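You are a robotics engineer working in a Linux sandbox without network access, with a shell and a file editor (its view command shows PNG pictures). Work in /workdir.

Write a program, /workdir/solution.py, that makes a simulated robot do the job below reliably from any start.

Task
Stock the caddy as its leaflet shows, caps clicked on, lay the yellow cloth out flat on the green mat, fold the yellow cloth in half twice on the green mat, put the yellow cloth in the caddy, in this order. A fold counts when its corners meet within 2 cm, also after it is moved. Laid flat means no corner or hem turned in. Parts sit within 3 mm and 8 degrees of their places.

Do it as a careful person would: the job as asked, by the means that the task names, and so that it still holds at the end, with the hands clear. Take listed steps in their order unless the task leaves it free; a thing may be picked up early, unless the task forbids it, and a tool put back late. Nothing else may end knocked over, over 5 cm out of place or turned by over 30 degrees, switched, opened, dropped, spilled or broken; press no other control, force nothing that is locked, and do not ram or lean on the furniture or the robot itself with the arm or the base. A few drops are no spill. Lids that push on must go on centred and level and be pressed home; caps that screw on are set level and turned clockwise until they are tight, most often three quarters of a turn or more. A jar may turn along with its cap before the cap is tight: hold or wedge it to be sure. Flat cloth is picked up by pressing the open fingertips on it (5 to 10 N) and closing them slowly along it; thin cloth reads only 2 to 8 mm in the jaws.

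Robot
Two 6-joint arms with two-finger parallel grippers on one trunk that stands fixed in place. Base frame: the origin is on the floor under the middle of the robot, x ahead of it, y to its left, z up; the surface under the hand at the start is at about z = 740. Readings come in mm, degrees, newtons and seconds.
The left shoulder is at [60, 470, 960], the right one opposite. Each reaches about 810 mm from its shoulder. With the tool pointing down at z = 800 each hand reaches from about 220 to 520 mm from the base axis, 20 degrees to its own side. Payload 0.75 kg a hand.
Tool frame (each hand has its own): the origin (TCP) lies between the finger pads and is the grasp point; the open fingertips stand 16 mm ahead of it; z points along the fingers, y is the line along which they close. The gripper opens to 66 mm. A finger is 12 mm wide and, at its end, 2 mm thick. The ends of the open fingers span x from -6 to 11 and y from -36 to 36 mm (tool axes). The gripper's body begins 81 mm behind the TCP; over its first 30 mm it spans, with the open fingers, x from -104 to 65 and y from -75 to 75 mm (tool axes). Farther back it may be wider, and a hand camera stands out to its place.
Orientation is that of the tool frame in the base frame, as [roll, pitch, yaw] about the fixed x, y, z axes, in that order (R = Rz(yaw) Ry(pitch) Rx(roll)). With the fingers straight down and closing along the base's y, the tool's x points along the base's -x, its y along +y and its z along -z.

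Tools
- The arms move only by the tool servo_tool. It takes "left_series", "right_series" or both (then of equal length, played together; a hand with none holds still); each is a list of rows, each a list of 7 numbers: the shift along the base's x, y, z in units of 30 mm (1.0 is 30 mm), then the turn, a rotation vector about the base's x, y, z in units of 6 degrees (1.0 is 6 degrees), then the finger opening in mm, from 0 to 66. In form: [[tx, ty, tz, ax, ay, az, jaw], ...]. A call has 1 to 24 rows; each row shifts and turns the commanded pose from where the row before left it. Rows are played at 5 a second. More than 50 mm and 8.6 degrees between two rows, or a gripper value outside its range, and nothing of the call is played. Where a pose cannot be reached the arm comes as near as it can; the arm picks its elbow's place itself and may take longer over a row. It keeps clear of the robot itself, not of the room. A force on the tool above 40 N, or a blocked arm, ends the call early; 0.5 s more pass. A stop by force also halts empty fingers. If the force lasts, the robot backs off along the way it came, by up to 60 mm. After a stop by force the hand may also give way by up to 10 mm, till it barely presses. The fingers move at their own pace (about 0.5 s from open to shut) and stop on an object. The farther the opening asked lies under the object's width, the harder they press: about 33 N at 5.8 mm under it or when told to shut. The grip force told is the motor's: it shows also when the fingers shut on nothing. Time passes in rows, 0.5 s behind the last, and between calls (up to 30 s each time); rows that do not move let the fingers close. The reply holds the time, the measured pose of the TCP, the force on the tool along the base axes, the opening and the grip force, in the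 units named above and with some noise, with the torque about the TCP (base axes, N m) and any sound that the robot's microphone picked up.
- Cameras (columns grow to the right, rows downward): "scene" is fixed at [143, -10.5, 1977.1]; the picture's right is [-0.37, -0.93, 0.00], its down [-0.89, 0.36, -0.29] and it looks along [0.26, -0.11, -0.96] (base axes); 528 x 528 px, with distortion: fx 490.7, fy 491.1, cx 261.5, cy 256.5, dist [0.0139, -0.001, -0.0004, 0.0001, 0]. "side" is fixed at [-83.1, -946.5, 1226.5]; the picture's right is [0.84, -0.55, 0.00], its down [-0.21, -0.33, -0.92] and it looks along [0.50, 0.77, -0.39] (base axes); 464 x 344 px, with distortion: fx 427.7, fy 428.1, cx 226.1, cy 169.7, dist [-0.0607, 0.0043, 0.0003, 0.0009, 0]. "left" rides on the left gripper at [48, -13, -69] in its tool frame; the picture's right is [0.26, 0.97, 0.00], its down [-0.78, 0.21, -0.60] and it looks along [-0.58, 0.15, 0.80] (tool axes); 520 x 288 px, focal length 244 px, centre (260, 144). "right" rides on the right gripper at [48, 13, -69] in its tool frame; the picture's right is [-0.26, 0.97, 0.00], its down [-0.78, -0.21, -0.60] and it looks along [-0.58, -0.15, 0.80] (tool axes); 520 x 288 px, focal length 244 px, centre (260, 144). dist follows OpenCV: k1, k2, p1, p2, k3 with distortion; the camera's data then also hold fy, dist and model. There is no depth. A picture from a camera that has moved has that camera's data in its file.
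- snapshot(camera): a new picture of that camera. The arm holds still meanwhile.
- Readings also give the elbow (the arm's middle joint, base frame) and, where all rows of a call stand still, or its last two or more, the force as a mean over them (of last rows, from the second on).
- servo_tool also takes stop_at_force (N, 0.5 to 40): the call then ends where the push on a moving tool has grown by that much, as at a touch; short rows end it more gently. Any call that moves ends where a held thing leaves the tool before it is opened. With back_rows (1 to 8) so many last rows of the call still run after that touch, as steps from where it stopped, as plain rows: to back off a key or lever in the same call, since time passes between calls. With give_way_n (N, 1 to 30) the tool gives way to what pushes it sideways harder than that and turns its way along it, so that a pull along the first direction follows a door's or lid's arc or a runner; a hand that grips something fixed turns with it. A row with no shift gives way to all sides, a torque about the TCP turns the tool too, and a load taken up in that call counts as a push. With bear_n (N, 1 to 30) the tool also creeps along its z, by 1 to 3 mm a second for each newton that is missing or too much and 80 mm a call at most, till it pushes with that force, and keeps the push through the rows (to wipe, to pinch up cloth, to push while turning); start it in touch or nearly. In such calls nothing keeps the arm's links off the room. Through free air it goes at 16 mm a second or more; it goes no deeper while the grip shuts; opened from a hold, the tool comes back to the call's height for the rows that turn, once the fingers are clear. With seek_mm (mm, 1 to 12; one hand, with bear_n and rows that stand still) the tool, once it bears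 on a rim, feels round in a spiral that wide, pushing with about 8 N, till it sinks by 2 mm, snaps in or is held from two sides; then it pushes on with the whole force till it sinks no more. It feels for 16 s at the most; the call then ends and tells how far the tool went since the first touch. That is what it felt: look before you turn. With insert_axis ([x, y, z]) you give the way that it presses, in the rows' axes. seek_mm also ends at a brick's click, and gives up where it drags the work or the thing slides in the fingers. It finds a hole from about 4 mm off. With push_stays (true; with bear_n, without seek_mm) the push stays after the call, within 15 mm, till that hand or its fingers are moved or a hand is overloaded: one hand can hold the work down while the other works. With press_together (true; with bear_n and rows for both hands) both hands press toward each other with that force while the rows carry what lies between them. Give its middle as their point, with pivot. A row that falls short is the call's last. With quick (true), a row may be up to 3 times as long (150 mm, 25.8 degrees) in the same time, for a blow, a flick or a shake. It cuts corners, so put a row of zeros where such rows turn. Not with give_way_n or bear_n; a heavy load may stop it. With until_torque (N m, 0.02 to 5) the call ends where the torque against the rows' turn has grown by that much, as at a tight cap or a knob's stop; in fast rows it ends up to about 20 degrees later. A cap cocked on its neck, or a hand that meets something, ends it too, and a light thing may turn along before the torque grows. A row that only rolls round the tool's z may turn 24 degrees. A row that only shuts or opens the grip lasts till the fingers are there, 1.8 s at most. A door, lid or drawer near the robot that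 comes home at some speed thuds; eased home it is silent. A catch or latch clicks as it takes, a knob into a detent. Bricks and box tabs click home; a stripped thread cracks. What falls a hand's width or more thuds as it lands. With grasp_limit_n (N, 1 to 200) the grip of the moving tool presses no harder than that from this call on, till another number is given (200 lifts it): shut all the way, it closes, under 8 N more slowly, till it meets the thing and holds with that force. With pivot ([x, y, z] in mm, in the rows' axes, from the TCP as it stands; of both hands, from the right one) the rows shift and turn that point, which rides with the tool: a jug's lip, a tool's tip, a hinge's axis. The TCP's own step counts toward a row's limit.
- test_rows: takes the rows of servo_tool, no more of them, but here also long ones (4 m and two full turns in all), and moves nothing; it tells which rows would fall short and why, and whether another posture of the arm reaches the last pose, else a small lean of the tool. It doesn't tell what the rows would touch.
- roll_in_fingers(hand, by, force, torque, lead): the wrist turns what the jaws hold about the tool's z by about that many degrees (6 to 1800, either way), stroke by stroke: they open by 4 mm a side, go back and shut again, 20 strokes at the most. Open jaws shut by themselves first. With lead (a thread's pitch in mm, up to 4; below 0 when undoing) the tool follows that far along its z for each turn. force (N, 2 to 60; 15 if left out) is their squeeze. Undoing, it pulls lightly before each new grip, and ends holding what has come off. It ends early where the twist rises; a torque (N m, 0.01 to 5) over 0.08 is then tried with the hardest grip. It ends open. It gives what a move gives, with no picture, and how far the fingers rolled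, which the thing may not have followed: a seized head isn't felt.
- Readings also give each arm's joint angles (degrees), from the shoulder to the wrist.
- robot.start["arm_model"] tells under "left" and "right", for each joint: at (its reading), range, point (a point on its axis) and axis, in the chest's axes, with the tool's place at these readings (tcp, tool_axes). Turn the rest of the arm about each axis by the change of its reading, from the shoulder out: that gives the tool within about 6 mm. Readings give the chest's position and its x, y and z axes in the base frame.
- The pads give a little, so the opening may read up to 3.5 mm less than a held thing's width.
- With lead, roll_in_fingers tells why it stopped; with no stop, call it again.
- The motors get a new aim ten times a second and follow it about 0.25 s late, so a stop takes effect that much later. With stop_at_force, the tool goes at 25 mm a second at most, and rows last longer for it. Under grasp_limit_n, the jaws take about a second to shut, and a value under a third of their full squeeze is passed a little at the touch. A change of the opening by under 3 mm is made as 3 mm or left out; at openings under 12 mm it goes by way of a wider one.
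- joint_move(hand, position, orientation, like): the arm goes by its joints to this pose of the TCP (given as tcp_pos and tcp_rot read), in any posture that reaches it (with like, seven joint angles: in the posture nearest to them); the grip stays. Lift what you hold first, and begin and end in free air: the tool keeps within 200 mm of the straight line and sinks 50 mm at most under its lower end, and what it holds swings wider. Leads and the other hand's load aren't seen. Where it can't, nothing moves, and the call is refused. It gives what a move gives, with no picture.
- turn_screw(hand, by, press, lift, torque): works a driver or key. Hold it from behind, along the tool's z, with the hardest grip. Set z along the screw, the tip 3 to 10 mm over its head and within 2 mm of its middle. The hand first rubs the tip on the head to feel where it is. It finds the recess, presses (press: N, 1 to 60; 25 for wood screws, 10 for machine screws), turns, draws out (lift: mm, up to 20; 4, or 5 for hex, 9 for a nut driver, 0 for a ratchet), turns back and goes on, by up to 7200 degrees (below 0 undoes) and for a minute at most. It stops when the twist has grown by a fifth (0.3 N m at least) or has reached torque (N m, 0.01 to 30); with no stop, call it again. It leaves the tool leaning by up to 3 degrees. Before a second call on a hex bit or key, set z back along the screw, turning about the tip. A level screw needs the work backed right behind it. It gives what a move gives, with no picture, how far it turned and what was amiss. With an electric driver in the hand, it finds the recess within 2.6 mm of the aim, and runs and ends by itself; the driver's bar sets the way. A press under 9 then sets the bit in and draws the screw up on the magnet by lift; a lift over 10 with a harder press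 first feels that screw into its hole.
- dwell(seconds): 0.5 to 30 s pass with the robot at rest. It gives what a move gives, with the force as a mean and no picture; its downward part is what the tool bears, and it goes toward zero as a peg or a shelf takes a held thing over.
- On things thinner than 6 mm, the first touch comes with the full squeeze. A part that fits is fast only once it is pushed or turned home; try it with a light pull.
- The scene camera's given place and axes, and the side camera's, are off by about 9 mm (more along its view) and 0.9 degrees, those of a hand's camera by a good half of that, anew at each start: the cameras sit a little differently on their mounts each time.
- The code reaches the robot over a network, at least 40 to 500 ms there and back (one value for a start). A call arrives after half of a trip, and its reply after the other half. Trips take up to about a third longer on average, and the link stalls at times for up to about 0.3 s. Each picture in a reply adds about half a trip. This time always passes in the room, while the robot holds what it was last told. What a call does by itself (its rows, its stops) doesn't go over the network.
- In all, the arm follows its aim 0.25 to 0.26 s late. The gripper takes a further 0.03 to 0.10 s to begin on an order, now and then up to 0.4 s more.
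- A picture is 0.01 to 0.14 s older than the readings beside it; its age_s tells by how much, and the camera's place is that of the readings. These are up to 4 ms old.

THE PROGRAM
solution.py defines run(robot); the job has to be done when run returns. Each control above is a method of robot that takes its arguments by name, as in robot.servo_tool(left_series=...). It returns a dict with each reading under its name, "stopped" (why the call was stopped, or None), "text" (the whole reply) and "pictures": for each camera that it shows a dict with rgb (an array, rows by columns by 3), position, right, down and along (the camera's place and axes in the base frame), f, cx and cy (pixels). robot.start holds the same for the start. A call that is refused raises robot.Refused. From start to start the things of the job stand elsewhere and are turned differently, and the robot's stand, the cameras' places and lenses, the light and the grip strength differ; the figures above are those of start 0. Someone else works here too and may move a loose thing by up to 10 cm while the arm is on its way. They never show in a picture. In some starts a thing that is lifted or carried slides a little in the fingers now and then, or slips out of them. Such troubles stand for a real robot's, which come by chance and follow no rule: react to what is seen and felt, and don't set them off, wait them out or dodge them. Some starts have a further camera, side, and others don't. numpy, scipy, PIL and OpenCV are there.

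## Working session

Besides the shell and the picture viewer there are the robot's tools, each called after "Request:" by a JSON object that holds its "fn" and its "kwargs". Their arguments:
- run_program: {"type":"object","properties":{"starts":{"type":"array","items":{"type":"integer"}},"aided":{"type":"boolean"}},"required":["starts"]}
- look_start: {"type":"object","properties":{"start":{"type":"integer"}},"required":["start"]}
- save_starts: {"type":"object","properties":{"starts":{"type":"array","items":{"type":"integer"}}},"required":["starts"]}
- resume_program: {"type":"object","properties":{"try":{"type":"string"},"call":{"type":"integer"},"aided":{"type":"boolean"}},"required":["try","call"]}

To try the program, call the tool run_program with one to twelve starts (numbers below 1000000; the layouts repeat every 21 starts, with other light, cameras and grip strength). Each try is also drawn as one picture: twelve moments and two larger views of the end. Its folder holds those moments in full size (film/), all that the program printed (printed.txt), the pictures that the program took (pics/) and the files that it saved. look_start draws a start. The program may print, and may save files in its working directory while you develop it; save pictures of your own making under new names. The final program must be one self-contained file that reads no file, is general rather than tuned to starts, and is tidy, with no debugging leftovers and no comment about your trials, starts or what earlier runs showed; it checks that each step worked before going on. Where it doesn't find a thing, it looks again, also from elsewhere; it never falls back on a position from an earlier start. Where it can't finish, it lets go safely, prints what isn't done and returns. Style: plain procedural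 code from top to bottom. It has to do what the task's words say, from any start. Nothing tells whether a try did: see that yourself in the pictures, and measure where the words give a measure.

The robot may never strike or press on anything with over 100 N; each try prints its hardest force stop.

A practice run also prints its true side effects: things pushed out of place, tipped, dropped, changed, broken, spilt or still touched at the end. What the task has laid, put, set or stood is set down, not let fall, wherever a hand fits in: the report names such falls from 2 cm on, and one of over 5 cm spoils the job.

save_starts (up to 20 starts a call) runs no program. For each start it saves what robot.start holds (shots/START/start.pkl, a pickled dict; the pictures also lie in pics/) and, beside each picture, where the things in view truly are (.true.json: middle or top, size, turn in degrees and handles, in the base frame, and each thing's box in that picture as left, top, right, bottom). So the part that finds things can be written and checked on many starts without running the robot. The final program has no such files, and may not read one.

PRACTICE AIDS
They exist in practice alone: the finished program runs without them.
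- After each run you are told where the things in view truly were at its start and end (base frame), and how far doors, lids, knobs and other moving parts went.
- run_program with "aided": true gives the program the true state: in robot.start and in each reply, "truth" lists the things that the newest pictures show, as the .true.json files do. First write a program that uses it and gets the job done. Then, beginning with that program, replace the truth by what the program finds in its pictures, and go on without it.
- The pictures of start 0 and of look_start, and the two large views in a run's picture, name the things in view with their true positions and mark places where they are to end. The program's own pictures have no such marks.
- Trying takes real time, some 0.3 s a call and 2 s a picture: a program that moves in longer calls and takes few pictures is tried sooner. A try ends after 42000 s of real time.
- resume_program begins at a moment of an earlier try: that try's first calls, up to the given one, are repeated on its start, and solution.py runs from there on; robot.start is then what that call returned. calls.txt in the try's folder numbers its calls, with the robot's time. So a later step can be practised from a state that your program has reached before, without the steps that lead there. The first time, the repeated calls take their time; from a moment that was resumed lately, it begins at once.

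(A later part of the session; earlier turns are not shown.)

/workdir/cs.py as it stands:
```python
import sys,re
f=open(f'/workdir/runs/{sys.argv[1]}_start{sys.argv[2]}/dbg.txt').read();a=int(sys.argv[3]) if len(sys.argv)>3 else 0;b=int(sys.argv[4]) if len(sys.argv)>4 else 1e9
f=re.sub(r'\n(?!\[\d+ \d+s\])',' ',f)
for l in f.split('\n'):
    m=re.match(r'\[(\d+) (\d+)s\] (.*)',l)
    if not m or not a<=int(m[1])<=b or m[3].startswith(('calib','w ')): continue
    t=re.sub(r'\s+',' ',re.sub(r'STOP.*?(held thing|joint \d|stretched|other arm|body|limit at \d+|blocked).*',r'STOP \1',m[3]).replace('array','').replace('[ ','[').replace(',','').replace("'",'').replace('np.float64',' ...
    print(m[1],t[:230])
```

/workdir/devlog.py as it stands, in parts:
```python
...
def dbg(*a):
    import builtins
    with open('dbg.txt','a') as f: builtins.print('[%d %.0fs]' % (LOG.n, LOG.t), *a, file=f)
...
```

```bash
cd /workdir && for s in 84 85 87 89 93 95 96 97 98 101 102; do echo == $s; python3 cs.py 062 $s | grep -A1 -E "FOLD[12]| lag|scooped|pinch \[\(right" | grep -E "FOLD|area 0 | lag|pinch \[\(right|AGAIN" | sed -E 's/\[\[[0-9. |-]*\]\] \[/[/' | cut -c1-150; done
```

```text
== 84
472 FOLD1 [[411 266 741|420 -33 741|406 -47 752|419 247 747]] 0.52 758.0 [65.5 65.5]
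472 area 0 flaw 10.5 [149. 316. 146. 298.|[273.0 -39.0|421.0 -47.0|423.0 269.0|277.0 259.0]|-0. -7. -7. 8.]
598 FOLD1 [[436 252 741|426 -42 748|421 -30 741|400 266 742]] 0.53 755.0 [66.0 66.0]
598 area 0 flaw 9.8 [144. 305. 162. 303.|[284.0 -36.0|428.0 -41.0|440.0 263.0|279.0 266.0]|-1. -5. 6. -3.]
766 FOLD1 [[422 261 747|426 -33 745|424 -28 741|406 262 752]] 0.5 755.0 [66.0 65.5]
766 area 0 flaw 5.9 [144. 302. 144. 300.|[285.0 -34.0|429.0 -32.0|427.0 269.0|283.0 266.0]|-5. -5. -12. -6.]
792 FOLD2 [[423 260 749|418 277 753|412 260 755|406 261 750]] 0.27 762.0 [65.9 65.5]
792 area 0 flaw 8.2 [155. 162. 145. 150.|[277.0 125.0|432.0 121.0|425.0 282.0|280.0 274.0]|-6. -11. -1. -168.]
803 pinch [(right ([345. 143.2 753.2]) 9.6)]
817 FOLD2 [[547 -253 747|546 -242 748|543 -263 751|542 -250 747]] 0.27 767.0 [65.9 66.0]
817 area 0 flaw 7.2 [148. 153. 143. 147.|[399.0 -392.0|546.0 -398.0|544.0 -246.0|401.0 -244.0]|-7. -9. -10. -14.]
822 lag [24 5]
822 fold: AGAIN
835 pinch [(right ([475.6 -268.9 746.4]) 4.2)]
== 85
491 FOLD1 [[417 -37 745|415 257 742|414 258 741|415 -34 741]] 0.51 747.0 [66.0 66.0]
491 area 0 flaw 6.3 [152. 299. 150. 298.|[268.0 -37.0|420.0 -38.0|418.0 261.0|268.0 261.0]|-4. -11. -4. -9.]
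517 FOLD2 [[414 263 744|415 257 742|414 258 741|403 254 754]] 0.27 760.0 [66.0 66.0]
517 area 0 flaw 10.0 [153. 154. 150. 151.|[268.0 114.0|421.0 112.0|415.0 266.0|265.0 266.0]|-4. -16. -9. -164.]
528 pinch [(right ([339.4 135.2 752.2]) 4.8)]
542 FOLD2 [[547 -202 748|547 -205 747|547 -205 745|538 -210 758]] 0.27 758.0 [66.0 66.0]
542 area 0 flaw 6.6 [149. 139. 144. 152.|[384.0 -342.0|533.0 -343.0|541.0 -205.0|398.0 -190.0]|-7. -5. -11. -14.]
547 lag [19 2]
547 fold: AGAIN
560 pinch [(right ([466.4 -215.7 745. ]) 4.0)]
848 FOLD1 [[413 258 741|413 -36 747|415 -34 747|409 249 752]] 0.49 752.0 [65.6 65.6]
848 area 0 flaw 5.0 [149. 296. 148. 302.|[267.0 -41.0|417.0 -36.0|415.0 260.0|267.0 261.0]|-5. -9. -7. -6.]
869 FOLD1 [[413 258 741|411 -36 746|414 -34 747|409 249 753]] 0.49 753.0 [65.8 65.6]
869 area 0 flaw 6.7 [150. 296. 148. 300.|[267.0 -38.0|417.0 -36.0|415.0 259.0|267.0 262.0]|-4. -9. -6. -8.]
895 FOLD2 [[413 258 741|361 196 758|416 259 752|409 249 752]] 0.26 763.0 [66.0 65.6]
895 area 0 flaw 9.3 [155. 155. 152. 148.|[265.0 118.0|420.0 110.0|418.0 265.0|266.0 266.0]|-5. -14. -8. -160.]
906 pinch [(right ([340.4 135.6 752.5]) 10.8)]
920 FOLD2 [[532 -190 745|536 -209 753|535 -188 756|529 -195 754]] 0.26 767.0 [66.0 66.0]
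920 area 0 flaw 4.8 [147. 152. 154. 145.|[385.0 -335.0|532.0 -340.0|538.0 -188.0|384.0 -191.0]|-9. -11. -9. -14.]
925 lag [28 4]
925 fold: AGAIN
938 pinch [(right ([464.8 -210.7 745.3]) 8.8)]
== 87
565 FOLD1 [[478 283 745|478 -8 743|475 -14 741|479 280 743]] 0.49 749.0 [65.5 65.5]
565 area 0 flaw 4.9 [148. 297. 150. 299.|[329.0 -18.0|477.0 -13.0|478.0 284.0|328.0 281.0]|-6. -9. -6. -9.]
591 FOLD2 [[478 284 743|477 290 743|478 287 746|479 280 741]] 0.26 759.0 [65.5 65.5]
591 area 0 flaw 9.2 [155. 149. 150. 148.|[325.0 145.0|480.0 137.0|477.0 286.0|327.0 293.0]|-5. -14. -8. -165.]
602 pinch [(right ([406.7 160.5 752.9]) 5.5)]
616 FOLD2 [[598 -198 748|600 -200 749|602 -206 755|597 -201 746]] 0.26 761.0 [65.5 65.9]
616 area 0 flaw 8.0 [149. 143. 154. 148.|[437.0 -330.0|585.0 -343.0|602.0 -201.0|449.0 -183.0]|-6. -9. -9. -14.]
621 lag [10 2]
== 89
562 FOLD1 [[440 264 743|440 279 741|460 -16 741|425 -30 741]] 0.53 755.0 [65.5 65.5]
562 area 0 flaw 8.7 [165. 302. 140. 302.|[293.0 -28.0|459.0 -24.0|442.0 278.0|302.0 274.0]|-2. -1. 9. -6.]
911 FOLD1 [[434 267 754|441 269 741|445 -25 741|443 -22 743]] 0.49 754.0 [65.5 65.5]
911 area 0 flaw 5.4 [146. 298. 141. 300.|[299.0 -31.0|444.0 -26.0|441.0 272.0|300.0 269.0]|-5. -2. -10. -8.]
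937 FOLD2 [[435 269 748|441 269 741|445 271 754|444 274 753]] 0.26 760.0 [65.9 65.5]
937 area 0 flaw 7.7 [147. 154. 148. 152.|[297.0 126.0|445.0 122.0|442.0 276.0|295.0 278.0]|-6. -13. -9. -163.]
948 pinch [(right ([371.1 143.4 753.7]) 4.4)]
962 FOLD2 [[557 -222 752|560 -227 745|566 -227 757|564 -224 758]] 0.27 762.0 [65.9 65.9]
962 area 0 flaw 9.8 [144. 151. 152. 152.|[401.0 -352.0|545.0 -369.0|566.0 -220.0|415.0 -201.0]|-4. -10. -11. -14.]
967 lag [6 3]
== 93
417 FOLD1 [[426 -26 741|422 268 741|421 264 752|426 -29 746]] 0.51 752.0 [65.5 65.9]
417 area 0 flaw 5.6 [149. 294. 150. 301.|[279.0 -38.0|428.0 -31.0|426.0 263.0|276.0 263.0]|-5. -8. -6. -7.]
443 FOLD2 [[413 267 764|422 268 741|423 265 745|423 274 755]] 0.26 764.0 [65.5 65.9]
443 area 0 flaw 10.7 [155. 147. 150. 156.|[274.0 125.0|429.0 124.0|423.0 271.0|274.0 280.0]|-3. -13. -7. -169.]
454 pinch [(right ([349.7 144.8 752.2]) 4.7)]
471 FOLD2 [[550 -211 756|550 -203 745|550 -203 750|553 -203 758]] 0.26 762.0 [65.5 65.5]
471 area 0 flaw 10.3 [149. 144. 148. 150.|[393.0 -336.0|541.0 -347.0|550.0 -204.0|403.0 -186.0]|-4. -10. -13. -14.]
476 lag [12 3]
== 95
442 FOLD1 [[424 269 741|429 269 743|425 -24 745|425 -25 743]] 0.51 752.0 [65.5 65.5]
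442 area 0 flaw 4.8 [149. 297. 148. 301.|[278.0 -26.0|427.0 -26.0|431.0 272.0|282.0 275.0]|-6. -9. -7. -7.]
468 FOLD2 [[424 269 741|428 271 743|419 291 744|417 282 746]] 0.26 763.0 [65.7 65.5]
468 area 0 flaw 8.5 [155. 154. 145. 154.|[278.0 135.0|432.0 132.0|426.0 286.0|281.0 289.0]|-6. -11. -8. -172.]
479 pinch [(right ([348.9 152.4 750.9]) 4.0)]
493 FOLD2 [[544 -118 745|545 -115 746|539 -104 748|537 -111 751]] 0.26 762.0 [65.7 66.0]
493 area 0 flaw 5.9 [145. 144. 145. 146.|[391.0 -250.0|537.0 -250.0|541.0 -106.0|396.0 -104.0]|-8. -10. -17. -14.]
498 lag [0 8]
== 96
542 FOLD1 [[418 264 741|417 -31 741|420 -32 742|420 258 744]] 0.53 752.0 [65.5 65.5]
542 area 0 flaw 4.9 [149. 297. 147. 302.|[273.0 -34.0|422.0 -34.0|423.0 263.0|276.0 267.0]|-6. -8. -7. -6.]
568 FOLD2 [[418 264 741|419 269 747|417 276 746|419 261 743]] 0.26 762.0 [65.9 65.5]
568 area 0 flaw 8.5 [154. 151. 147. 153.|[271.0 126.0|425.0 123.0|419.0 274.0|272.0 279.0]|-5. -13. -9. -172.]
579 pinch [(right ([344.3 145.8 751.6]) 5.2)]
593 FOLD2 [[549 -204 745|546 -203 751|546 -196 749|548 -203 748]] 0.26 764.0 [65.9 65.9]
593 area 0 flaw 5.2 [150. 146. 144. 150.|[390.0 -337.0|540.0 -346.0|546.0 -199.0|403.0 -188.0]|-9. -10. -13. -14.]
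598 lag [9 3]
== 97
438 FOLD1 [[421 264 741|419 -33 741|420 -30 748|422 255 751]] 0.51 752.0 [65.5 65.5]
438 area 0 flaw 4.5 [147. 293. 149. 298.|[275.0 -37.0|421.0 -34.0|426.0 260.0|277.0 261.0]|-6. -7. -7. -10.]
464 FOLD2 [[421 264 741|421 264 754|421 270 747|422 259 749]] 0.26 762.0 [65.8 65.5]
464 area 0 flaw 8.6 [154. 152. 148. 146.|[272.0 123.0|426.0 119.0|421.0 271.0|273.0 268.0]|-5. -12. -9. -167.]
475 pinch [(right ([350.1 140.5 752.4]) 5.2)]
489 FOLD2 [[547 -211 745|544 -212 758|544 -205 752|546 -212 754]] 0.26 764.0 [65.8 66.1]
489 area 0 flaw 4.9 [148. 145. 146. 148.|[385.0 -340.0|532.0 -351.0|545.0 -206.0|399.0 -193.0]|-9. -11. -15. -14.]
494 lag [11 1]
== 98
458 FOLD1 [[424 265 741|422 -29 741|424 -31 744|424 263 749]] 0.5 753.0 [65.5 65.5]
458 area 0 flaw 4.6 [146. 298. 149. 297.|[277.0 -34.0|422.0 -33.0|424.0 265.0|275.0 264.0]|-6. -7. -7. -10.]
484 FOLD2 [[424 265 741|387 205 771|422 277 743|424 264 743]] 0.27 771.0 [65.8 65.5]
484 area 0 flaw 15.2 [154. 146. 143. 149.|[271.0 129.0|425.0 126.0|418.0 272.0|275.0 277.0]|1. -9. -9. -173.]
526 pinch [(right ([403.5 79.5 738.7]) 2.3)]
782 FOLD1 [[423 -29 741|410 250 741|420 262 757|423 -28 743]] 0.51 757.0 [65.5 65.5]
782 area 0 flaw 5.1 [151. 295. 150. 295.|[272.0 -31.0|423.0 -32.0|424.0 263.0|275.0 264.0]|-5. -9. -5. -13.]
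808 FOLD2 [[424 255 766|410 250 741|424 262 747|426 269 757]] 0.26 766.0 [65.8 65.5]
808 area 0 flaw 13.0 [155. 153. 153. 145.|[273.0 125.0|427.0 118.0|427.0 270.0|274.0 270.0]|-1. -11. -8. -165.]
819 pinch [(right ([350.4 141.2 752.9]) 10.9)]
833 FOLD2 [[543 -205 754|536 -194 745|535 -192 751|537 -190 759]] 0.27 766.0 [65.8 66.0]
833 area 0 flaw 6.4 [148. 154. 156. 146.|[391.0 -339.0|539.0 -342.0|543.0 -188.0|387.0 -193.0]|-8. -12. -7. -14.]
838 lag [21 3]
838 fold: AGAIN
== 101
614 FOLD1 [[433 -29 743|424 257 750|420 271 742|433 -24 741]] 0.5 755.0 [65.5 66.1]
614 area 0 flaw 8.2 [148. 299. 147. 299.|[288.0 -34.0|436.0 -30.0|428.0 269.0|281.0 266.0]|-2. -8. -8. -9.]
636 FOLD1 [[400 -23 742|425 252 749|420 271 744|426 -21 741]] 0.49 763.0 [65.5 66.1]
636 area 0 flaw 10.6 [147. 297. 144. 293.|[283.0 -29.0|431.0 -28.0|429.0 269.0|285.0 264.0]|0. -5. -9. -11.]
788 FOLD1 [[429 -30 743|424 260 751|428 264 741|429 -30 741]] 0.51 751.0 [65.5 65.5]
788 area 0 flaw 6.2 [149. 296. 151. 300.|[284.0 -35.0|433.0 -32.0|429.0 264.0|279.0 266.0]|-4. -10. -5. -8.]
814 FOLD2 [[423 279 756|424 259 751|428 264 742|415 272 761]] 0.26 763.0 [65.5 65.5]
814 area 0 flaw 7.8 [152. 151. 145. 148.|[280.0 124.0|432.0 125.0|425.0 276.0|280.0 271.0]|-6. -11. -11. -171.]
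825 pinch [(right ([350.5 145.3 752.1]) 4.9)]
839 FOLD2 [[555 -208 755|554 -219 754|559 -220 746|548 -213 759]] 0.26 764.0 [65.5 66.1]
839 area 0 flaw 5.2 [147. 143. 141. 150.|[394.0 -346.0|541.0 -353.0|554.0 -211.0|414.0 -198.0]|-9. -7. -13. -14.]
844 lag [9 9]
== 102
356 pinch [(right ([451.7 108.5 738. ]) 2.3)]
571 FOLD1 [[420 281 741|433 266 742|437 -25 745|435 -15 741]] 0.5 764.0 [65.9 65.9]
571 area 0 flaw 15.0 [144. 306. 142. 297.|[293.0 -25.0|437.0 -29.0|435.0 277.0|294.0 272.0]|4. -3. -12. -2.]
671 FOLD1 [[408 281 741|430 267 746|433 -26 747|431 -12 741]] 0.51 755.0 [65.9 65.5]
671 area 0 flaw 9.1 [141. 304. 150. 301.|[293.0 -31.0|434.0 -29.0|431.0 275.0|282.0 270.0]|-1. -2. -6. -4.]
697 FOLD2 [[408 281 742|431 266 742|425 281 747|422 247 749]] 0.26 790.0 [65.9 65.5]
697 area 0 flaw 6.2 [144. 157. 148. 146.|[288.0 120.0|432.0 127.0|425.0 284.0|278.0 266.0]|-8. -10. -6. -171.]
708 pinch [(right ([359.7 141.7 752. ]) 3.2)]
722 FOLD2 [[548 -234 747|569 -253 745|561 -243 750|556 -270 752]] 0.27 771.0 [65.9 65.9]
722 area 0 flaw 6.4 [141. 153. 145. 149.|[405.0 -372.0|545.0 -394.0|561.0 -242.0|417.0 -224.0]|-8. -7. -10. -14.]
727 lag [37 9]
727 fold: AGAIN
740 pinch [(right ([487.1 -262.3 744.7]) 3.2)]
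```

```bash
cd /workdir && cat > cr.py <<'E'
# compact spread history with measures
import sys,re
for st in sys.argv[2:]:
    f=re.sub(r'\n(?!\[\d+ \d+s\])',' ',open(f'/workdir/runs/{sys.argv[1]}_start{st}/dbg.txt').read())
    print('== start',st); line=''
    for l in f.split('\n'):
        m=re.match(r'\[(\d+) (\d+)s\] (.*)',l)
        if not m: continue
        t=m[3].strip()
        k=re.match(r'(see \d+|FOLD\d|END) (\[\[.*\]\]) ([\d.]+) ([\d.]+)',t)
        if k:
            if line: print(line)
            c=eval(k[2]); import numpy as np; c=np.array(c)
            if k[1].startswith('see') and float(k[3])>0.8:
                mid=c.mean(0); c=c[np.argsort(np.arctan2(c[:,1]-mid[1],c[:,0]-mid[0]))]
            line=f'{m[1]} {m[2]}s {k[1].replace("see ","s")} {k[3]} z{"/".join(str(z-740) for z in c[:,2])}'
        elif not line: continue
        elif t.startswith('area') and not t.startswith('area 0 '):
            v=re.findall(r'-?[\d.]+',t); v=[float(x) for x in v]
            line+=f' a{v[0]}'+(f' fl{v[1]:.0f} sd{min(v[2:6]):.0f} tp{v[6]:.0f} g{"/".join("%d"%x for x in v[7:11])}' if v[0]>0.8 else '')
        elif t.startswith('lay'): line+=' LAY'+t[3:].replace(' -1.0','<').replace(' 1.0','>')
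        elif t.startswith('iron'): line+=' iron'+t.split()[1][0]+t.split()[2]
        elif t.startswith('rub'): line+=' rub'
        elif t.startswith('slid') and 'rub' not in line: line+=' smooth'
        elif t.startswith('pinch '): line+=' '+' '.join(a[0].upper()+b for a,b in re.findall(r"'(left|right)', array\(\[.*?\]\), ([\d.]+)",t))
        elif t.startswith('fold') : line+=' '+t
        elif t.startswith('lag'): line+=' '+t
        elif t.startswith('STOP') and 'held thing' not in t: line+=' STOP'
        elif t.startswith('lost') and t.split()[-1]!='0': line+=' '+t
    print(line)
E
python3 cr.py 062 87 89 93 95 96 97
```

```text
== start 87
244 313s s0 0.27 z1/14/1/15 a0.27 L6.1
263 355s s1 0.31 z17/28/1/5 a0.32 L9.0 R4.0 fold: dropped [0.0, 4.0]
287 393s s2 0.28 z13/8/8/1 a0.3 L2.7
306 430s s3 0.32 z18/24/3/15 a0.32 lost 22 L5.7 R2.5 LAY> same STOP
330 468s s4 0.41 z1/1/1/1 a0.44 L11.5 R2.1 LAY< same
353 506s s5 0.68 z5/2/12/1 a0.7 L2.5 R2.5 LAY< same
377 546s s6 0.84 z1/2/1/1 a0.87 fl18 sd252 tp253 g17/9/7/15 smooth
389 563s s7 0.88 z5/2/3/1 a0.91 fl10 sd257 tp259 g6/16/2/10 smooth
401 580s s8 0.97 z9/2/1/1 a1.01 fl10 sd290 tp284 g6/5/4/11 ironr0 ironl0
418 610s s9 0.99 z9/2/1/1 a1.02 fl11 sd291 tp281 g4/5/4/12 L2.5 R2.3 LAY> same
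440 647s s10 0.88 z7/1/1/1 a0.91 fl16 sd258 tp251 g4/13/5/9 smooth
452 664s s11 0.98 z8/1/1/1 a1.03 fl9 sd297 tp286 g5/9/6/4 ironr93 ironl6 ironl0
475 706s s12 1.0 z8/1/1/1 a1.03 fl9 sd295 tp285 g4/9/5/3 ironr99 ironl0
492 735s s13 1.0 z8/1/1/1 a1.03 fl8 sd292 tp285 g3/8/4/3 L3.1 R2.5 LAY< same
515 772s s14 0.91 z1/2/2/1 a0.94 fl9 sd266 tp263 g4/9/4/8 smooth
527 790s s15 0.97 z3/2/5/1 a1.01 fl6 sd291 tp288 g1/6/1/5 ironr68 ironl0
544 820s s16 0.98 z3/2/6/1 a1.02 fl6 sd289 tp288 g1/7/1/3 L2.5 R2.5
565 854s FOLD1 0.49 z5/3/1/3 L5.7
591 888s FOLD2 0.26 z3/3/6/1 R5.5
616 928s FOLD2 0.26 z8/9/15/6 lag [10  2]
625 943s END 0.26 z8/9/15/6
== start 89
279 376s s0 0.28 z1/7/1/8 a0.28 L9.2
298 418s s1 0.28 z15/3/1/2 a0.29 L3.0 R4.1 LAY< same
321 465s s2 0.75 z2/1/1/1 a0.76 smooth
333 484s s3 0.79 z1/2/1/1 a0.81 fl22 sd244 tp228 g9/24/11/26 L2.6 R2.2 LAY> same
356 524s s4 0.84 z1/1/1/20 a0.86 fl16 sd234 tp242 g5/8/4/17 smooth
368 542s s5 0.97 z1/1/3/20 a1.0 fl13 sd282 tp276 g2/6/8/14 smooth
380 562s s6 0.99 z1/1/3/20 a1.02 fl14 sd292 tp278 g2/8/2/14 rub
392 580s s7 1.0 z1/1/3/12 a1.03 fl13 sd294 tp280 g2/7/4/15 rub
404 599s s8 1.0 z1/1/3/9 a1.03 fl13 sd294 tp278 g3/7/3/16 ironr89 ironl0
421 629s s9 1.0 z1/1/3/15 a1.03 fl10 sd292 tp286 g3/7/2/10 ironr112 ironl0
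432 648s s10 1.0 z1/1/3/15 a1.03 fl10 sd293 tp284 g4/8/3/11 L2.6 R2.6 LAY> over asked over
453 686s s11 0.86 z14/5/12/1 a0.89 fl10 sd253 tp243 g10/5/2/5 smooth
465 704s s12 0.86 z14/5/12/1 a0.89 fl6 sd254 tp246 g6/5/3/5 smooth
477 722s s13 0.86 z14/7/16/1 a0.9 fl7 sd251 tp249 g7/6/5/5 smooth
489 740s s14 0.88 z15/6/16/1 a0.91 fl6 sd254 tp254 g6/5/4/5 L2.6 R2.6 LAY< same
512 780s s15 0.93 z4/2/1/1 a0.95 fl10 sd264 tp259 g9/5/8/10 smooth
524 800s s16 0.99 z10/11/1/1 a1.01 fl8 sd290 tp282 g3/6/4/6 ironr88 ironl0
541 830s s17 0.99 z10/4/1/1 a1.02 fl5 sd291 tp286 g3/2/3/3 L2.6 R2.6
562 865s FOLD1 0.53 z3/1/1/1 fold: AGAIN
567 872s s0 0.53 z3/1/1/1 a0.54 L11.1 R2.2 LAY> same
589 912s s1 0.9 z11/1/1/1 a0.92 fl10 sd250 tp250 g6/12/10/8 smooth
601 930s s2 0.99 z6/1/1/1 a1.01 fl12 sd290 tp275 g4/10/14/5 rub
613 949s s3 0.99 z6/1/1/1 a1.02 fl10 sd290 tp278 g3/10/13/4 rub
625 968s s4 0.98 z6/1/1/1 a1.01 fl11 sd290 tp273 g3/7/14/4 ironr20 ironl2 ironl0
648 1013s s5 0.98 z6/1/1/1 a1.01 fl12 sd289 tp273 g3/7/16/2 L2.6 R2.6 LAY> over asked over
669 1050s s6 0.85 z1/16/4/10 a0.88 fl9 sd251 tp243 g5/3/5/11 smooth
681 1068s s7 0.86 z2/16/4/9 a0.89 fl9 sd248 tp240 g3/2/8/11 smooth
693 1088s s8 0.88 z2/17/4/9 a0.89 fl9 sd247 tp241 g3/0/10/10 smooth
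705 1107s s9 0.87 z1/16/4/9 a0.9 fl10 sd247 tp239 g1/1/10/11 L10.7 R2.6 fold: dropped [0.0, 2.6]
729 1148s s10 0.58 z4/11/18/17 a0.6 L2.2 R1.9 LAY> same STOP
751 1188s s11 0.82 z1/21/3/11 a0.85 fl15 sd243 tp227 g13/6/4/18 smooth
763 1206s s12 0.81 z1/21/3/8 a0.84 fl8 sd239 tp242 g11/7/2/6 L6.7 R2.6 LAY< same
786 1246s s13 0.95 z6/1/13/10 a0.99 fl8 sd278 tp274 g3/7/9/4 smooth
798 1266s s14 0.98 z6/1/13/10 a1.03 fl6 sd292 tp285 g5/6/6/4 ironr162 ironl6 ironl0
815 1298s s15 0.98 z6/1/8/9 a1.02 fl7 sd290 tp283 g5/7/5/3 ironr169 ironl0
826 1318s s16 0.98 z6/1/8/9 a1.02 fl7 sd290 tp282 g6/7/7/3 smooth
838 1337s s17 1.0 z3/1/11/9 a1.03 fl6 sd295 tp288 g4/6/5/3 L2.6 R2.6 LAY> same STOP
861 1376s s18 0.86 z5/1/1/10 a0.88 fl13 sd247 tp240 g4/13/4/5 smooth
873 1395s s19 0.98 z2/1/11/9 a1.01 fl7 sd291 tp284 g3/8/4/4 ironr14 ironl0
890 1424s s20 0.98 z3/1/11/8 a1.01 fl7 sd291 tp284 g2/7/5/5 L2.6 R2.6
911 1460s FOLD1 0.49 z14/1/1/3 L4.4
937 1496s FOLD2 0.26 z8/1/14/13 R4.4
962 1533s FOLD2 0.27 z12/5/17/18 lag [6 3]
971 1548s END 0.27 z12/5/17/18
== start 93
252 336s s0 0.28 z1/5/1/3 a0.29 L9.0
271 376s s1 0.48 z3/20/2/2 a0.49 L2.7 R3.9 LAY> same
296 419s s2 0.87 z1/1/2/1 a0.9 fl49 sd265 tp210 g10/15/58/8 smooth
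308 437s s3 0.91 z1/1/3/1 a0.95 fl50 sd271 tp222 g7/11/54/9 smooth
320 457s s4 0.92 z1/1/2/1 a0.96 fl52 sd277 tp227 g5/8/56/7 smooth
332 474s s5 0.93 z1/2/2/1 a0.97 fl50 sd280 tp221 g5/7/57/7 L2.7 R2.3 LAY< same
355 513s s6 0.89 z1/3/10/4 a0.92 fl9 sd263 tp264 g11/4/2/2 smooth
367 533s s7 0.96 z1/1/5/6 a0.99 fl15 sd275 tp284 g5/15/7/2 smooth
379 551s s8 0.99 z1/3/9/5 a1.03 fl5 sd293 tp292 g6/3/1/3 ironr0 ironl0
396 582s s9 1.0 z1/2/9/5 a1.03 fl4 sd291 tp292 g6/3/0/3 L2.3 R2.3
417 616s FOLD1 0.51 z1/1/12/6 L3.9
443 651s FOLD2 0.26 z24/1/5/15 R4.7
471 689s FOLD2 0.26 z16/5/10/18 lag [12  3]
480 703s END 0.26 z16/5/10/18
== start 95
285 335s s0 0.27 z1/1/1/9 a0.29 L11.8
304 375s s1 0.38 z13/8/1/1 a0.38 L2.5 R2.9 LAY> same STOP
332 416s s2 0.75 z5/3/2/1 a0.77 smooth
344 434s s3 0.86 z1/1/2/7 a0.88 fl55 sd273 tp250 g21/16/55/5 STOP smooth
356 451s s4 0.86 z1/1/2/7 a0.88 fl55 sd273 tp249 g23/13/55/6 smooth
368 468s s5 0.91 z1/3/2/5 a0.94 fl56 sd273 tp244 g6/22/58/6 L5.2 R2.5 LAY< same
392 506s s6 0.89 z1/4/1/1 a0.91 fl12 sd242 tp249 g5/3/7/20 smooth
404 522s s7 0.98 z1/3/1/1 a1.02 fl5 sd290 tp286 g4/5/6/4 ironl6 ironl0
421 552s s8 0.98 z1/3/1/1 a1.01 fl5 sd290 tp285 g2/6/6/4 L2.5 R2.5
442 583s FOLD1 0.51 z1/3/5/3 L3.1
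468 614s FOLD2 0.26 z1/3/4/6 R4.0
493 647s FOLD2 0.26 z5/6/8/11 lag [0 8]
501 660s END 0.26 z5/6/8/11
== start 96
243 298s s0 0.32 z1/8/1/1 a0.33 L9.7
262 331s s1 0.31 z3/1/1/1 a0.32 L13.9 R2.2 LAY< same
287 378s s2 0.47 z1/1/1/1 a0.49 L3.1 R2.5 LAY> same
309 417s s3 0.78 z1/1/1/2 a0.8 smooth
321 434s s4 0.87 z1/1/1/1 a0.89 fl8 sd245 tp229 g6/15/10/4 smooth
333 452s s5 0.85 z1/1/2/1 a0.88 fl7 sd244 tp231 g4/9/10/4 smooth
345 470s s6 0.86 z1/1/2/1 a0.89 fl6 sd243 tp235 g2/11/9/2 L4.9 R2.5 LAY< same
368 506s s7 0.79 z1/1/5/2 a0.81 fl149 sd61 tp2 g18/49/44/16 L11.3 R2.5 LAY> same STOP
391 541s s8 0.81 z1/1/1/1 a0.84 fl13 sd235 tp246 g13/10/10/6 smooth
403 558s s9 0.9 z1/1/1/1 a0.93 fl10 sd261 tp255 g11/6/20/4 smooth
415 576s s10 0.94 z1/1/5/1 a0.97 fl10 sd257 tp254 g10/16/11/4 smooth
427 593s s11 0.96 z1/1/5/1 a0.98 fl11 sd269 tp257 g7/15/7/6 L2.5 R2.5 LAY< same
450 630s s12 0.96 z1/1/4/1 a0.99 fl9 sd277 tp283 g1/10/9/1 smooth
462 648s s13 0.97 z1/1/2/1 a1.0 fl9 sd285 tp283 g2/5/12/2 rub
474 664s s14 0.97 z1/1/1/1 a1.0 fl7 sd285 tp279 g2/5/12/2 rub
486 680s s15 0.97 z1/1/1/1 a1.0 fl8 sd282 tp283 g2/5/10/1 smooth
498 698s s16 1.0 z1/1/3/1 a1.03 fl7 sd292 tp284 g1/7/7/5 ironr15 ironl2 ironl0
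521 738s s17 1.0 z1/1/1/1 a1.03 fl6 sd292 tp290 g1/7/6/4 L2.5 R2.5
542 770s FOLD1 0.53 z1/1/2/4 L4.7
568 802s FOLD2 0.26 z1/7/6/3 R5.2
593 836s FOLD2 0.26 z5/11/9/8 lag [9 3]
602 849s END 0.26 z5/11/9/8
== start 97
299 408s s0 0.3 z1/8/1/1 a0.3 L14.5
318 449s s1 0.26 z4/1/1/1 a0.27 L4.3 R2.3 LAY< same
342 493s s2 0.62 z12/1/17/15 a0.63 L2.3 R2.6 LAY> same
365 536s s3 0.82 z4/12/8/1 a0.83 fl63 sd162 tp213 g11/54/15/7 L2.6 R2.6 LAY< same
388 577s s4 0.95 z1/11/9/1 a0.97 fl6 sd283 tp283 g1/6/5/3 smooth
400 598s s5 0.99 z3/8/10/1 a1.01 fl6 sd292 tp285 g2/6/5/4 ironr26 ironl0
417 630s s6 0.98 z2/7/9/1 a1.01 fl5 sd288 tp287 g1/3/3/3 L2.6 R2.6
438 665s FOLD1 0.51 z1/1/8/11 L8.4
464 703s FOLD2 0.26 z1/14/7/9 R5.2
489 742s FOLD2 0.26 z5/18/12/14 lag [11  1]
498 757s END 0.26 z5/18/12/14
```

```bash
cd /workdir && python3 cr.py 062 98 101 102 84 85 92
```

```text
== start 98
244 359s s0 0.26 z1/14/1/3 a0.28 L11.4
263 405s s1 0.32 z31/24/1/1 a0.33 L3.1 R3.9 LAY< same
289 456s s2 0.31 z1/28/3/16 a0.31 L5.2 R11.2 LAY< same
312 499s s3 0.35 z1/24/1/6 a0.36 L2.3 R2.3 LAY> same
339 548s s4 0.86 z1/1/4/2 a0.88 fl21 sd219 tp238 g9/21/9/5 smooth
351 568s s5 0.98 z1/1/4/2 a1.02 fl5 sd290 tp283 g3/8/2/3 ironr20 ironl0
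368 601s s6 0.99 z1/1/4/1 a1.01 fl5 sd287 tp279 g3/8/3/3 ironr20 ironl0
385 632s s7 0.98 z1/1/4/2 a1.01 fl4 sd284 tp279 g3/5/2/3 smooth
397 653s s8 1.0 z1/1/5/1 a1.02 fl4 sd295 tp293 g2/3/2/4 L2.6 R2.6 LAY< same
420 696s s9 0.96 z1/1/6/3 a1.0 fl6 sd288 tp283 g2/6/2/4 ironr19 ironl0
437 729s s10 0.96 z1/1/6/1 a1.0 fl5 sd285 tp283 g3/6/2/2 L2.6 R2.6
458 767s FOLD1 0.5 z1/1/4/9 L3.9
484 807s FOLD2 0.27 z1/31/3/3 fold: AGAIN
489 815s s0 0.27 z1/31/3/3 a0.26 L2.6
508 855s s1 0.34 z1/1/10/21 a0.33 L3.6 R0.0 R2.3 LAY> same
540 914s s2 0.6 z1/7/1/3 a0.62 L2.6 R2.6 LAY< same
563 955s s3 0.88 z13/1/1/1 a0.9 fl16 sd264 tp257 g13/10/17/9 smooth
575 976s s4 0.98 z13/1/1/1 a1.0 fl13 sd291 tp273 g6/4/18/3 rub
587 996s s5 0.98 z13/1/1/1 a1.0 fl10 sd291 tp278 g7/4/12/3 rub
599 1016s s6 0.98 z13/1/1/1 a1.0 fl7 sd290 tp285 g8/5/6/3 ironr0 ironl6 ironl0
622 1064s s7 0.99 z7/1/1/1 a1.01 fl8 sd289 tp277 g5/5/10/3 ironl5 ironl0
639 1100s s8 0.99 z7/1/1/1 a1.01 fl9 sd291 tp276 g4/6/11/3 L11.2 R2.6 LAY< over asked over
661 1142s s9 0.82 z3/1/1/5 a0.85 fl12 sd233 tp224 g10/13/9/4 smooth
673 1163s s10 0.85 z3/1/1/5 a0.88 fl8 sd251 tp241 g8/6/2/5 L2.6 R2.6 LAY> same
696 1205s s11 0.82 z1/1/1/6 a0.85 fl6 sd240 tp243 g3/8/7/6 smooth
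708 1225s s12 0.95 z1/1/16/6 a0.99 fl9 sd281 tp279 g3/6/10/5 smooth
720 1246s s13 0.93 z1/1/16/6 a0.97 fl20 sd284 tp271 g3/11/15/5 rub
732 1266s s14 0.94 z1/1/9/6 a0.97 fl18 sd281 tp275 g3/11/15/5 smooth
744 1286s s15 1.0 z1/1/12/6 a1.04 fl5 sd296 tp287 g2/6/4/5 ironr16 ironl0
761 1317s s16 1.0 z1/1/12/6 a1.03 fl6 sd296 tp290 g2/6/3/4 L2.6 R2.6
782 1355s FOLD1 0.51 z1/1/17/3 L3.1
808 1394s FOLD2 0.26 z26/1/7/17 R10.9
833 1434s FOLD2 0.27 z14/5/11/19 lag [21  3] fold: AGAIN
843 1453s s0 0.27 z14/5/11/19 a0.33
846 1457s END 0.27 z14/5/11/19
== start 101
233 298s s0 0.27 z1/9/1/1 a0.27 L3.8
252 335s s1 0.22 z1/5/1/6 a0.21 L6.7 R5.8 LAY< same
275 374s s2 0.31 z1/1/1/1 a0.31 L2.3 R8.7 LAY> same
298 413s s3 0.49 z1/7/1/1 a0.49 L4.6 R3.5 LAY< same
321 452s s4 0.49 z1/2/1/1 a0.5 L2.0 R2.3 LAY< over
350 494s s5 0.4 z1/1/3/1 a0.4 L2.6
369 530s s6 0.38 z1/1/3/1 a0.37 L0.0 R2.6 L3.8 LAY> same
402 591s s7 0.37 z1/25/1/1 a0.37 L9.3 R3.5 LAY< same
426 631s s8 0.41 z3/22/3/5 a0.42 L2.6 R5.5 LAY> same
448 668s s9 0.54 z23/6/1/7 a0.55 L3.2 R2.3 LAY< same
471 708s s10 0.91 z5/1/11/1 a0.93 fl18 sd262 tp249 g25/5/6/21 smooth
483 725s s11 0.97 z9/1/10/5 a0.99 fl16 sd276 tp282 g9/5/5/17 smooth
495 742s s12 0.99 z9/1/10/1 a1.01 fl5 sd291 tp288 g5/4/3/4 ironl0
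506 762s s13 0.99 z9/1/10/1 a1.01 fl5 sd291 tp289 g7/3/3/5 ironr0 ironl0
523 792s s14 0.99 z9/1/10/1 a1.02 fl5 sd291 tp290 g5/3/3/3 smooth
535 810s s15 0.94 z9/5/10/1 a0.97 fl8 sd283 tp284 g4/5/14/5 L2.6 R2.6 LAY> same
558 852s s16 0.89 z11/1/6/1 a0.9 fl8 sd254 tp251 g6/2/20/5 smooth
570 869s s17 0.99 z10/1/8/1 a1.02 fl7 sd292 tp288 g6/5/8/2 ironr0 ironl5 ironl0
593 912s s18 0.99 z9/1/7/1 a1.02 fl8 sd292 tp285 g5/6/8/2 L3.2 R2.6
614 946s FOLD1 0.5 z3/10/2/1 L9.6 fold: back STOP
636 980s FOLD1 0.49 z2/9/4/1 fold: AGAIN
641 987s s0 0.49 z2/9/4/1 a0.51 L2.6 R2.6 LAY> same
663 1024s s1 0.87 z10/1/10/1 a0.89 fl10 sd257 tp252 g6/8/13/4 smooth
675 1042s s2 0.98 z11/1/10/1 a1.01 fl5 sd287 tp282 g6/5/6/4 ironr0 ironl4 ironl0
698 1084s s3 0.98 z10/1/8/1 a1.01 fl6 sd288 tp283 g4/8/7/5 ironr23 ironl3 ironl0
721 1125s s4 0.98 z10/1/8/1 a1.0 fl7 sd290 tp281 g5/10/6/4 L2.6 R2.9 LAY< same
744 1162s s5 0.86 z7/3/8/1 a0.9 fl7 sd251 tp249 g2/6/7/5 smooth
756 1181s s6 0.99 z7/1/8/1 a1.02 fl6 sd294 tp289 g0/7/5/4 ironr160 ironl0
767 1201s s7 0.99 z7/1/8/1 a1.02 fl5 sd294 tp288 g1/6/5/3 L2.6 R2.6
788 1234s FOLD1 0.51 z3/11/1/1 L2.6
814 1267s FOLD2 0.26 z16/11/2/21 R4.9
839 1303s FOLD2 0.26 z15/14/6/19 lag [9 9]
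848 1316s END 0.26 z15/14/6/19
== start 102
319 501s s0 0.24 z1/9/1/19 a0.24 L6.1
338 543s s1 0.34 z3/30/1/1 a0.34 L5.3 R0.0 R2.3 LAY> same
370 623s s2 0.52 z4/1/1/2 a0.52 L2.5 R3.0 LAY< same
393 677s s3 0.74 z5/1/1/1 a0.76 smooth
405 700s s4 0.84 z1/1/5/2 a0.86 fl21 sd244 tp255 g20/21/8/5 L2.3 R2.5 LAY< same
428 747s s5 0.85 z1/1/1/4 a0.87 fl14 sd256 tp251 g24/8/5/17 smooth
440 770s s6 0.94 z2/4/2/6 a0.97 fl11 sd285 tp279 g5/5/4/12 rub
452 792s s7 0.95 z2/4/2/4 a0.98 fl8 sd285 tp284 g8/4/5/8 ironr0 ironl0
469 828s s8 0.95 z2/4/2/4 a0.98 fl6 sd284 tp284 g7/3/4/6 ironr0 ironl0
486 863s s9 0.96 z1/4/2/4 a0.98 fl6 sd283 tp285 g5/1/4/7 smooth
498 886s s10 0.97 z2/4/2/5 a1.0 fl6 sd290 tp287 g3/3/5/5 L2.7 R2.5 LAY> same
521 934s s11 0.94 z2/1/1/6 a0.96 fl7 sd277 tp275 g3/6/10/6 smooth
533 956s s12 0.98 z2/5/1/4 a1.01 fl6 sd292 tp287 g5/6/5/5 ironr13 ironl0
550 990s s13 0.98 z2/1/1/4 a1.01 fl6 sd289 tp284 g4/6/4/3 L4.8 R2.5
571 1035s FOLD1 0.5 z1/2/5/1 fold: AGAIN
576 1044s s0 0.5 z1/2/5/1 a0.51 L2.5 R2.5 LAY> same
598 1092s s1 0.84 z1/1/1/4 a0.87 fl86 sd151 tp236 g7/87/21/8 L2.7 R2.7 LAY< same
621 1139s s2 0.87 z1/13/8/1 a0.9 fl9 sd242 tp246 g19/7/2/4 smooth
633 1162s s3 0.98 z2/15/7/1 a1.01 fl5 sd291 tp289 g5/6/3/3 ironr26 ironl0
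650 1198s s4 0.98 z2/6/7/1 a1.02 fl5 sd292 tp289 g4/4/3/2 L2.7 R2.7
671 1245s FOLD1 0.51 z1/6/7/1 L2.3
697 1288s FOLD2 0.26 z2/2/7/9 R3.2
722 1334s FOLD2 0.27 z7/5/10/12 lag [37  9] fold: AGAIN
732 1354s s0 0.27 z7/5/10/12 a0.32 R3.2 STOP
754 1403s s1 0.21 z1/9/1/1 a0.21 L6.7
773 1449s s2 0.2 z1/5/2/1 a0.18 L14.4
792 1493s s3 0.21 z1/16/3/1 a0.21
795 1497s END 0.21 z1/16/3/1
== start 84
236 305s s0 0.22 z1/24/28/1 a0.27 L4.8
255 344s s1 0.31 z3/28/1/1 a0.32 L3.0 R2.0 LAY< same
292 394s s2 0.34 z30/1/10/4 a0.33 L4.4 R2.5 LAY< same
317 435s s3 0.49 z9/1/14/3 a0.49 L2.5 R2.9 LAY> same
340 473s s4 0.81 z1/13/2/1 a0.84 fl13 sd236 tp229 g12/13/11/9 smooth
352 491s s5 0.94 z1/10/3/1 a0.98 fl7 sd279 tp274 g4/7/5/7 smooth
364 510s s6 0.95 z1/10/6/1 a1.0 fl8 sd289 tp281 g3/3/8/6 ironl8 ironl0
381 540s s7 0.96 z1/11/4/1 a1.0 fl6 sd286 tp283 g2/3/4/5 ironl0
392 559s s8 0.95 z1/11/3/1 a0.98 fl6 sd282 tp279 g4/2/4/6 smooth
404 577s s9 0.97 z1/11/4/1 a1.01 fl4 sd291 tp285 g3/3/3/4 L2.5 R2.6 LAY< same
428 617s s10 0.95 z1/9/4/1 a0.98 fl5 sd282 tp281 g5/5/8/3 smooth
440 636s s11 0.98 z2/10/4/1 a1.02 fl6 sd293 tp291 g3/2/4/3 ironl0
451 654s s12 0.99 z2/10/4/1 a1.02 fl4 sd291 tp287 g2/4/3/3 L3.8 R2.6
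472 688s FOLD1 0.52 z1/1/12/7 fold: AGAIN
477 695s s0 0.52 z1/1/12/7 a0.53 L2.3 R2.5 LAY< same
501 735s s1 0.55 z1/2/11/6 a0.56 L2.5 R2.6 LAY> same
524 773s s2 0.88 z2/1/1/1 a0.91 fl14 sd250 tp257 g6/9/13/4 smooth
536 791s s3 0.96 z1/2/3/1 a0.99 fl7 sd267 tp273 g5/6/13/5 smooth
548 810s s4 0.94 z1/7/1/1 a0.97 fl15 sd268 tp277 g6/4/14/3 smooth
560 828s s5 0.99 z1/5/3/1 a1.01 fl7 sd282 tp287 g3/1/6/4 ironl3 ironl0
577 858s s6 0.98 z1/4/1/1 a1.02 fl6 sd288 tp290 g3/3/5/5 L2.5 R2.6
598 891s FOLD1 0.53 z1/8/1/2 fold: AGAIN
603 898s s0 0.53 z1/8/1/2 a0.55 L13.0 R2.5 fold: dropped [2.0, 2.5] STOP STOP STOP STOP
629 942s s1 0.51 z1/1/1/4 a0.52 L2.1 R10.1 LAY> same
656 985s s2 0.77 z1/1/1/1 a0.79 L2.5 R2.5 LAY< same
680 1024s s3 0.91 z1/1/1/1 a0.95 fl12 sd266 tp264 g7/4/4/13 smooth
692 1042s s4 0.97 z1/4/1/1 a1.01 fl10 sd289 tp279 g5/2/3/13 rub
704 1059s s5 0.98 z1/4/1/1 a1.01 fl13 sd283 tp280 g4/2/2/14 rub
716 1077s s6 0.98 z1/4/1/1 a1.01 fl7 sd282 tp279 g8/2/1/7 smooth
728 1095s s7 0.97 z1/4/1/1 a1.02 fl6 sd289 tp287 g6/1/3/6 ironr0 ironl0
745 1124s s8 0.97 z1/4/1/1 a1.02 fl5 sd290 tp287 g4/1/3/5 L2.5 R2.6
766 1157s FOLD1 0.5 z7/5/1/12 L3.0
792 1190s FOLD2 0.27 z9/13/15/10 R9.6
817 1227s FOLD2 0.27 z7/8/11/7 lag [24  5] fold: AGAIN
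827 1243s s0 0.27 z7/8/11/7 a0.32 R4.2 STOP
849 1287s s1 0.21 z1/1/7/11 a0.2 L7.9
868 1326s s2 0.3 z2/6/1/2 a0.3 L4.5 R2.6 LAY< same
892 1365s s3 0.43 z2/2/1/1 a0.43 L2.5 R1.8 LAY> same
915 1410s s4 0.9 z1/1/1/15 a0.94 fl13 sd275 tp261 g17/14/11/11 smooth
927 1426s s5 0.99 z0/1/1/17 a1.03 fl10 sd292 tp282 g5/11/6/10 rub
939 1444s s6 0.98 z0/1/1/17 a1.02 fl16 sd292 tp273 g5/17/7/11 rub
951 1463s s7 0.98 z0/1/1/17 a1.02 fl10 sd292 tp285 g3/5/7/10
954 1467s END 0.98 z0/17/1/1
== start 85
232 299s s0 0.27 z1/9/1/1 a0.28 L3.5
251 333s s1 0.26 z1/19/19/1 a0.27 L16.3 R2.4 LAY< same
274 373s s2 0.42 z3/43/1/1 a0.44 L0.7 R1.8 L9.2 LAY> same STOP
308 431s s3 0.9 z3/3/1/1 a0.92 fl13 sd263 tp261 g3/17/19/4 smooth
320 449s s4 1.0 z1/1/2/1 a1.02 fl13 sd292 tp276 g3/13/5/5 rub
332 468s s5 1.0 z1/1/2/1 a1.02 fl8 sd293 tp279 g3/10/5/4 ironr19 ironl0
349 498s s6 1.0 z1/1/2/1 a1.02 fl12 sd292 tp277 g4/14/5/4 L2.6 R2.6 LAY> over asked over
370 533s s7 0.89 z10/7/6/1 a0.92 fl11 sd262 tp256 g12/6/1/2 smooth
382 550s s8 0.91 z9/5/5/1 a0.93 fl6 sd264 tp263 g5/6/1/4 smooth
394 569s s9 0.9 z9/5/5/1 a0.93 fl6 sd264 tp260 g7/4/2/2 smooth
406 587s s10 0.9 z10/4/5/1 a0.93 fl5 sd266 tp261 g5/4/2/2 L2.6 R2.6 LAY< same
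429 623s s11 0.91 z9/1/1/2 a0.94 fl8 sd267 tp265 g20/8/3/2 smooth
441 642s s12 0.98 z11/1/1/2 a1.01 fl9 sd293 tp283 g11/6/2/1 rub
453 660s s13 0.98 z12/1/1/2 a1.02 fl8 sd292 tp290 g8/4/2/2 ironr0 ironl0
470 690s s14 0.99 z11/1/1/2 a1.02 fl7 sd292 tp290 g7/4/2/3 L2.6 R2.6
491 723s FOLD1 0.51 z5/2/1/1 L3.1
517 756s FOLD2 0.27 z4/2/1/14 R4.8
542 792s FOLD2 0.27 z8/7/5/18 lag [19  2] fold: AGAIN
552 808s s0 0.27 z8/7/5/18 a0.3 R4.0 STOP
574 849s s1 0.22 z1/1/2/9 a0.22 L11.4
593 888s s2 0.24 z1/1/1/2 a0.26 L4.2 R4.6 LAY< same
619 929s s3 0.59 z1/15/1/12 a0.61 L2.6 R2.4 LAY> same
643 967s s4 0.85 z11/7/4/1 a0.87 fl35 sd206 tp239 g2/13/36/9 L2.4 R2.6 LAY< same
666 1006s s5 0.93 z1/12/1/1 a0.97 fl13 sd282 tp268 g1/3/4/14 smooth
678 1025s s6 0.98 z1/14/1/1 a1.02 fl13 sd292 tp279 g3/5/3/15 rub
690 1043s s7 0.98 z1/14/1/1 a1.03 fl12 sd294 tp281 g1/4/1/13 rub
702 1061s s8 0.99 z1/14/1/1 a1.03 fl13 sd292 tp280 g2/4/2/15 ironl0
713 1080s s9 0.98 z1/14/1/1 a1.02 fl13 sd292 tp281 g1/4/1/15 L2.6 R2.9 LAY< over asked over
734 1116s s10 0.84 z12/2/10/5 a0.88 fl8 sd251 tp240 g9/2/7/4 smooth
746 1135s s11 0.87 z12/2/10/5 a0.89 fl7 sd253 tp243 g8/3/5/4 smooth
758 1153s s12 0.89 z11/2/10/9 a0.91 fl6 sd249 tp249 g7/3/7/3 smooth
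770 1172s s13 0.88 z11/2/10/8 a0.91 fl6 sd251 tp251 g6/2/6/6 L2.6 R2.4 LAY> same
792 1210s s14 0.91 z1/1/12/1 a0.94 fl11 sd264 tp265 g12/11/12/4 smooth
804 1227s s15 0.99 z1/2/12/1 a1.02 fl6 sd294 tp286 g7/3/6/4 ironr0 ironl4 ironl0
827 1270s s16 0.99 z1/2/9/1 a1.03 fl4 sd293 tp287 g5/3/5/2 L2.6 R2.6
848 1304s FOLD1 0.49 z1/7/7/12 lost 97 L1.8 fold: back
869 1337s FOLD1 0.49 z1/6/7/13 L2.4
895 1371s FOLD2 0.26 z1/18/12/12 R10.8
920 1406s FOLD2 0.26 z5/13/16/14 lag [28  4] fold: AGAIN
930 1423s s0 0.26 z5/13/16/14 a0.32 R8.8 STOP
952 1463s s1 0.44 z5/1/5/16 a0.46
955 1467s END 0.44 z5/1/5/16
== start 92
307 358s s0 0.26 z1/8/1/6 a0.14 L8.3
353 429s END 0.21 z1/35/1/1
```

```bash
cd /workdir && python3 cs.py 062 92 0 170 | grep -v "^[0-9]* at \|sight\|press" | cut -c1-200 | head -90; python3 cs.py 062 92 299 400 | cut -c1-200
```

```text
33 scene [2.7 0.4 1.8 -0.4 0.9 0.4|34 25 26] 289.6176881360183 [495.6 -254.9 1. ]
33 seen bottle [300.9 -388.4 -3.4] 0.47 0.79
33 seen tube [375. -473.5 39.8] 0.34 0.7
33 seen tube [536.6 -503.1 19.9] 0.31 0.13
33 seen tube [301.5 -390.3 30.8] 0.31 0.33
33 seen brush [363.9 42.6 89. ] 0.38 0.21
33 seen brush [371.5 91. -69.2] 0.25 0.58
33 seen brush [422.9 -23.6 35.1] 0.24 0.23
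33 seen puffer [415.3 -68.3 3.4] 0.7 0.98
33 seen lid [319.5 -153.6 29.5] 0.76 0.81
33 seen cap [473.8 -419.3 -15.7] 0.8 0.98
35 first bottle [299.1 -388.1 -51.7] 0.7 0.58
35 plans [[1.9 20.0 -41.1 30.0 34.0|1.9 20.0 78.9 30.0 34.0]]
39 second [299.7 -386.5 -53.6] 0.8 [299.6 -386.5 -53.3] 20 -41 30
42 off [-0.3 -0.8 -0.4]
43 width 32.0 22.1
47 caddy agrees 1.27 0.9
64 DONE bottle (([-0.5 1.5]) 0.0 0)
67 first tube [373.4 -473. 7.5] 0.55 0.88
67 plans [[2.4 20.0 -60.5 45.0 24.0|2.4 20.0 59.5 45.0 24.0]]
71 second [373.8 -469.6 -2.9] 0.67 [373.8 -470.1 -8.1] 20 -61 45
74 off [-0.1 0. -0.7]
75 width 22.7 18.7
79 caddy agrees 1.21 1.2
97 DONE tube (([0.5 1.3]) -0.5 0)
100 first brush [375.4 97.8 107.9] 0.47 0.31
112 seen brush [408.9 114.5 60.7] 0.23 0.27
112 seen puffer [415.8 -67.4 4.7] 0.4 0.77
121 STOP joint 5
122 STOP joint 5
123 STOP joint 5
126 seen brush [411.3 114.9 58.9] 0.32 0.33
126 seen puffer [415.2 -67.4 8.8] 0.39 0.79
126 seen lid [320.6 -152.9 -2.9] 0.28 0.63
126 seen cap [474.7 -418.1 70.8] 0.46 0.9
138 seen brush [406.4 113.4 -73.9] 0.22 0.3
138 seen puffer [416.5 -67.1 6.5] 0.44 0.71
150 seen brush [409.1 115.2 51.9] 0.23 0.29
150 seen puffer [416.3 -67.3 7.1] 0.4 0.77
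159 STOP joint 5
160 STOP joint 5
164 seen brush [412.2 118.1 -101.8] 0.3 0.32
164 seen puffer [415.4 -67.3 6.5] 0.44 0.77
164 seen lid [320.9 -153.3 29. ] 0.28 0.65
164 seen cap [474.8 -417.9 83. ] 0.46 0.84
165 DONE brush (([-312.5 -33. ]) -4.0 0)
167 first puffer [414.5 -67.8 -16.3] 0.75 0.97
167 plans [[0.3 20.0 48.6 15.0 41.4|0.7 14.0 48.6 15.0 41.4]]
307 see 0 [[398 79 741|344 36 748|504 -68 741|468 89 746]] 0.26 794.0 [65.9 65.6]
307 area 0.14 flaw 57.7 [138. 171. 114. 172.] 3.0 [13. 13. 17. 105.]
307 grips [(left ([422. 94.]) -135)]
310 lost 0
316 pinch [(left ([424.7 90.1 743.6]) 8.3)]
353 END [[397 213 741|509 202 775|434 108 741|444 170 741]] 0.21 802.0 [65.9 65.6]
```

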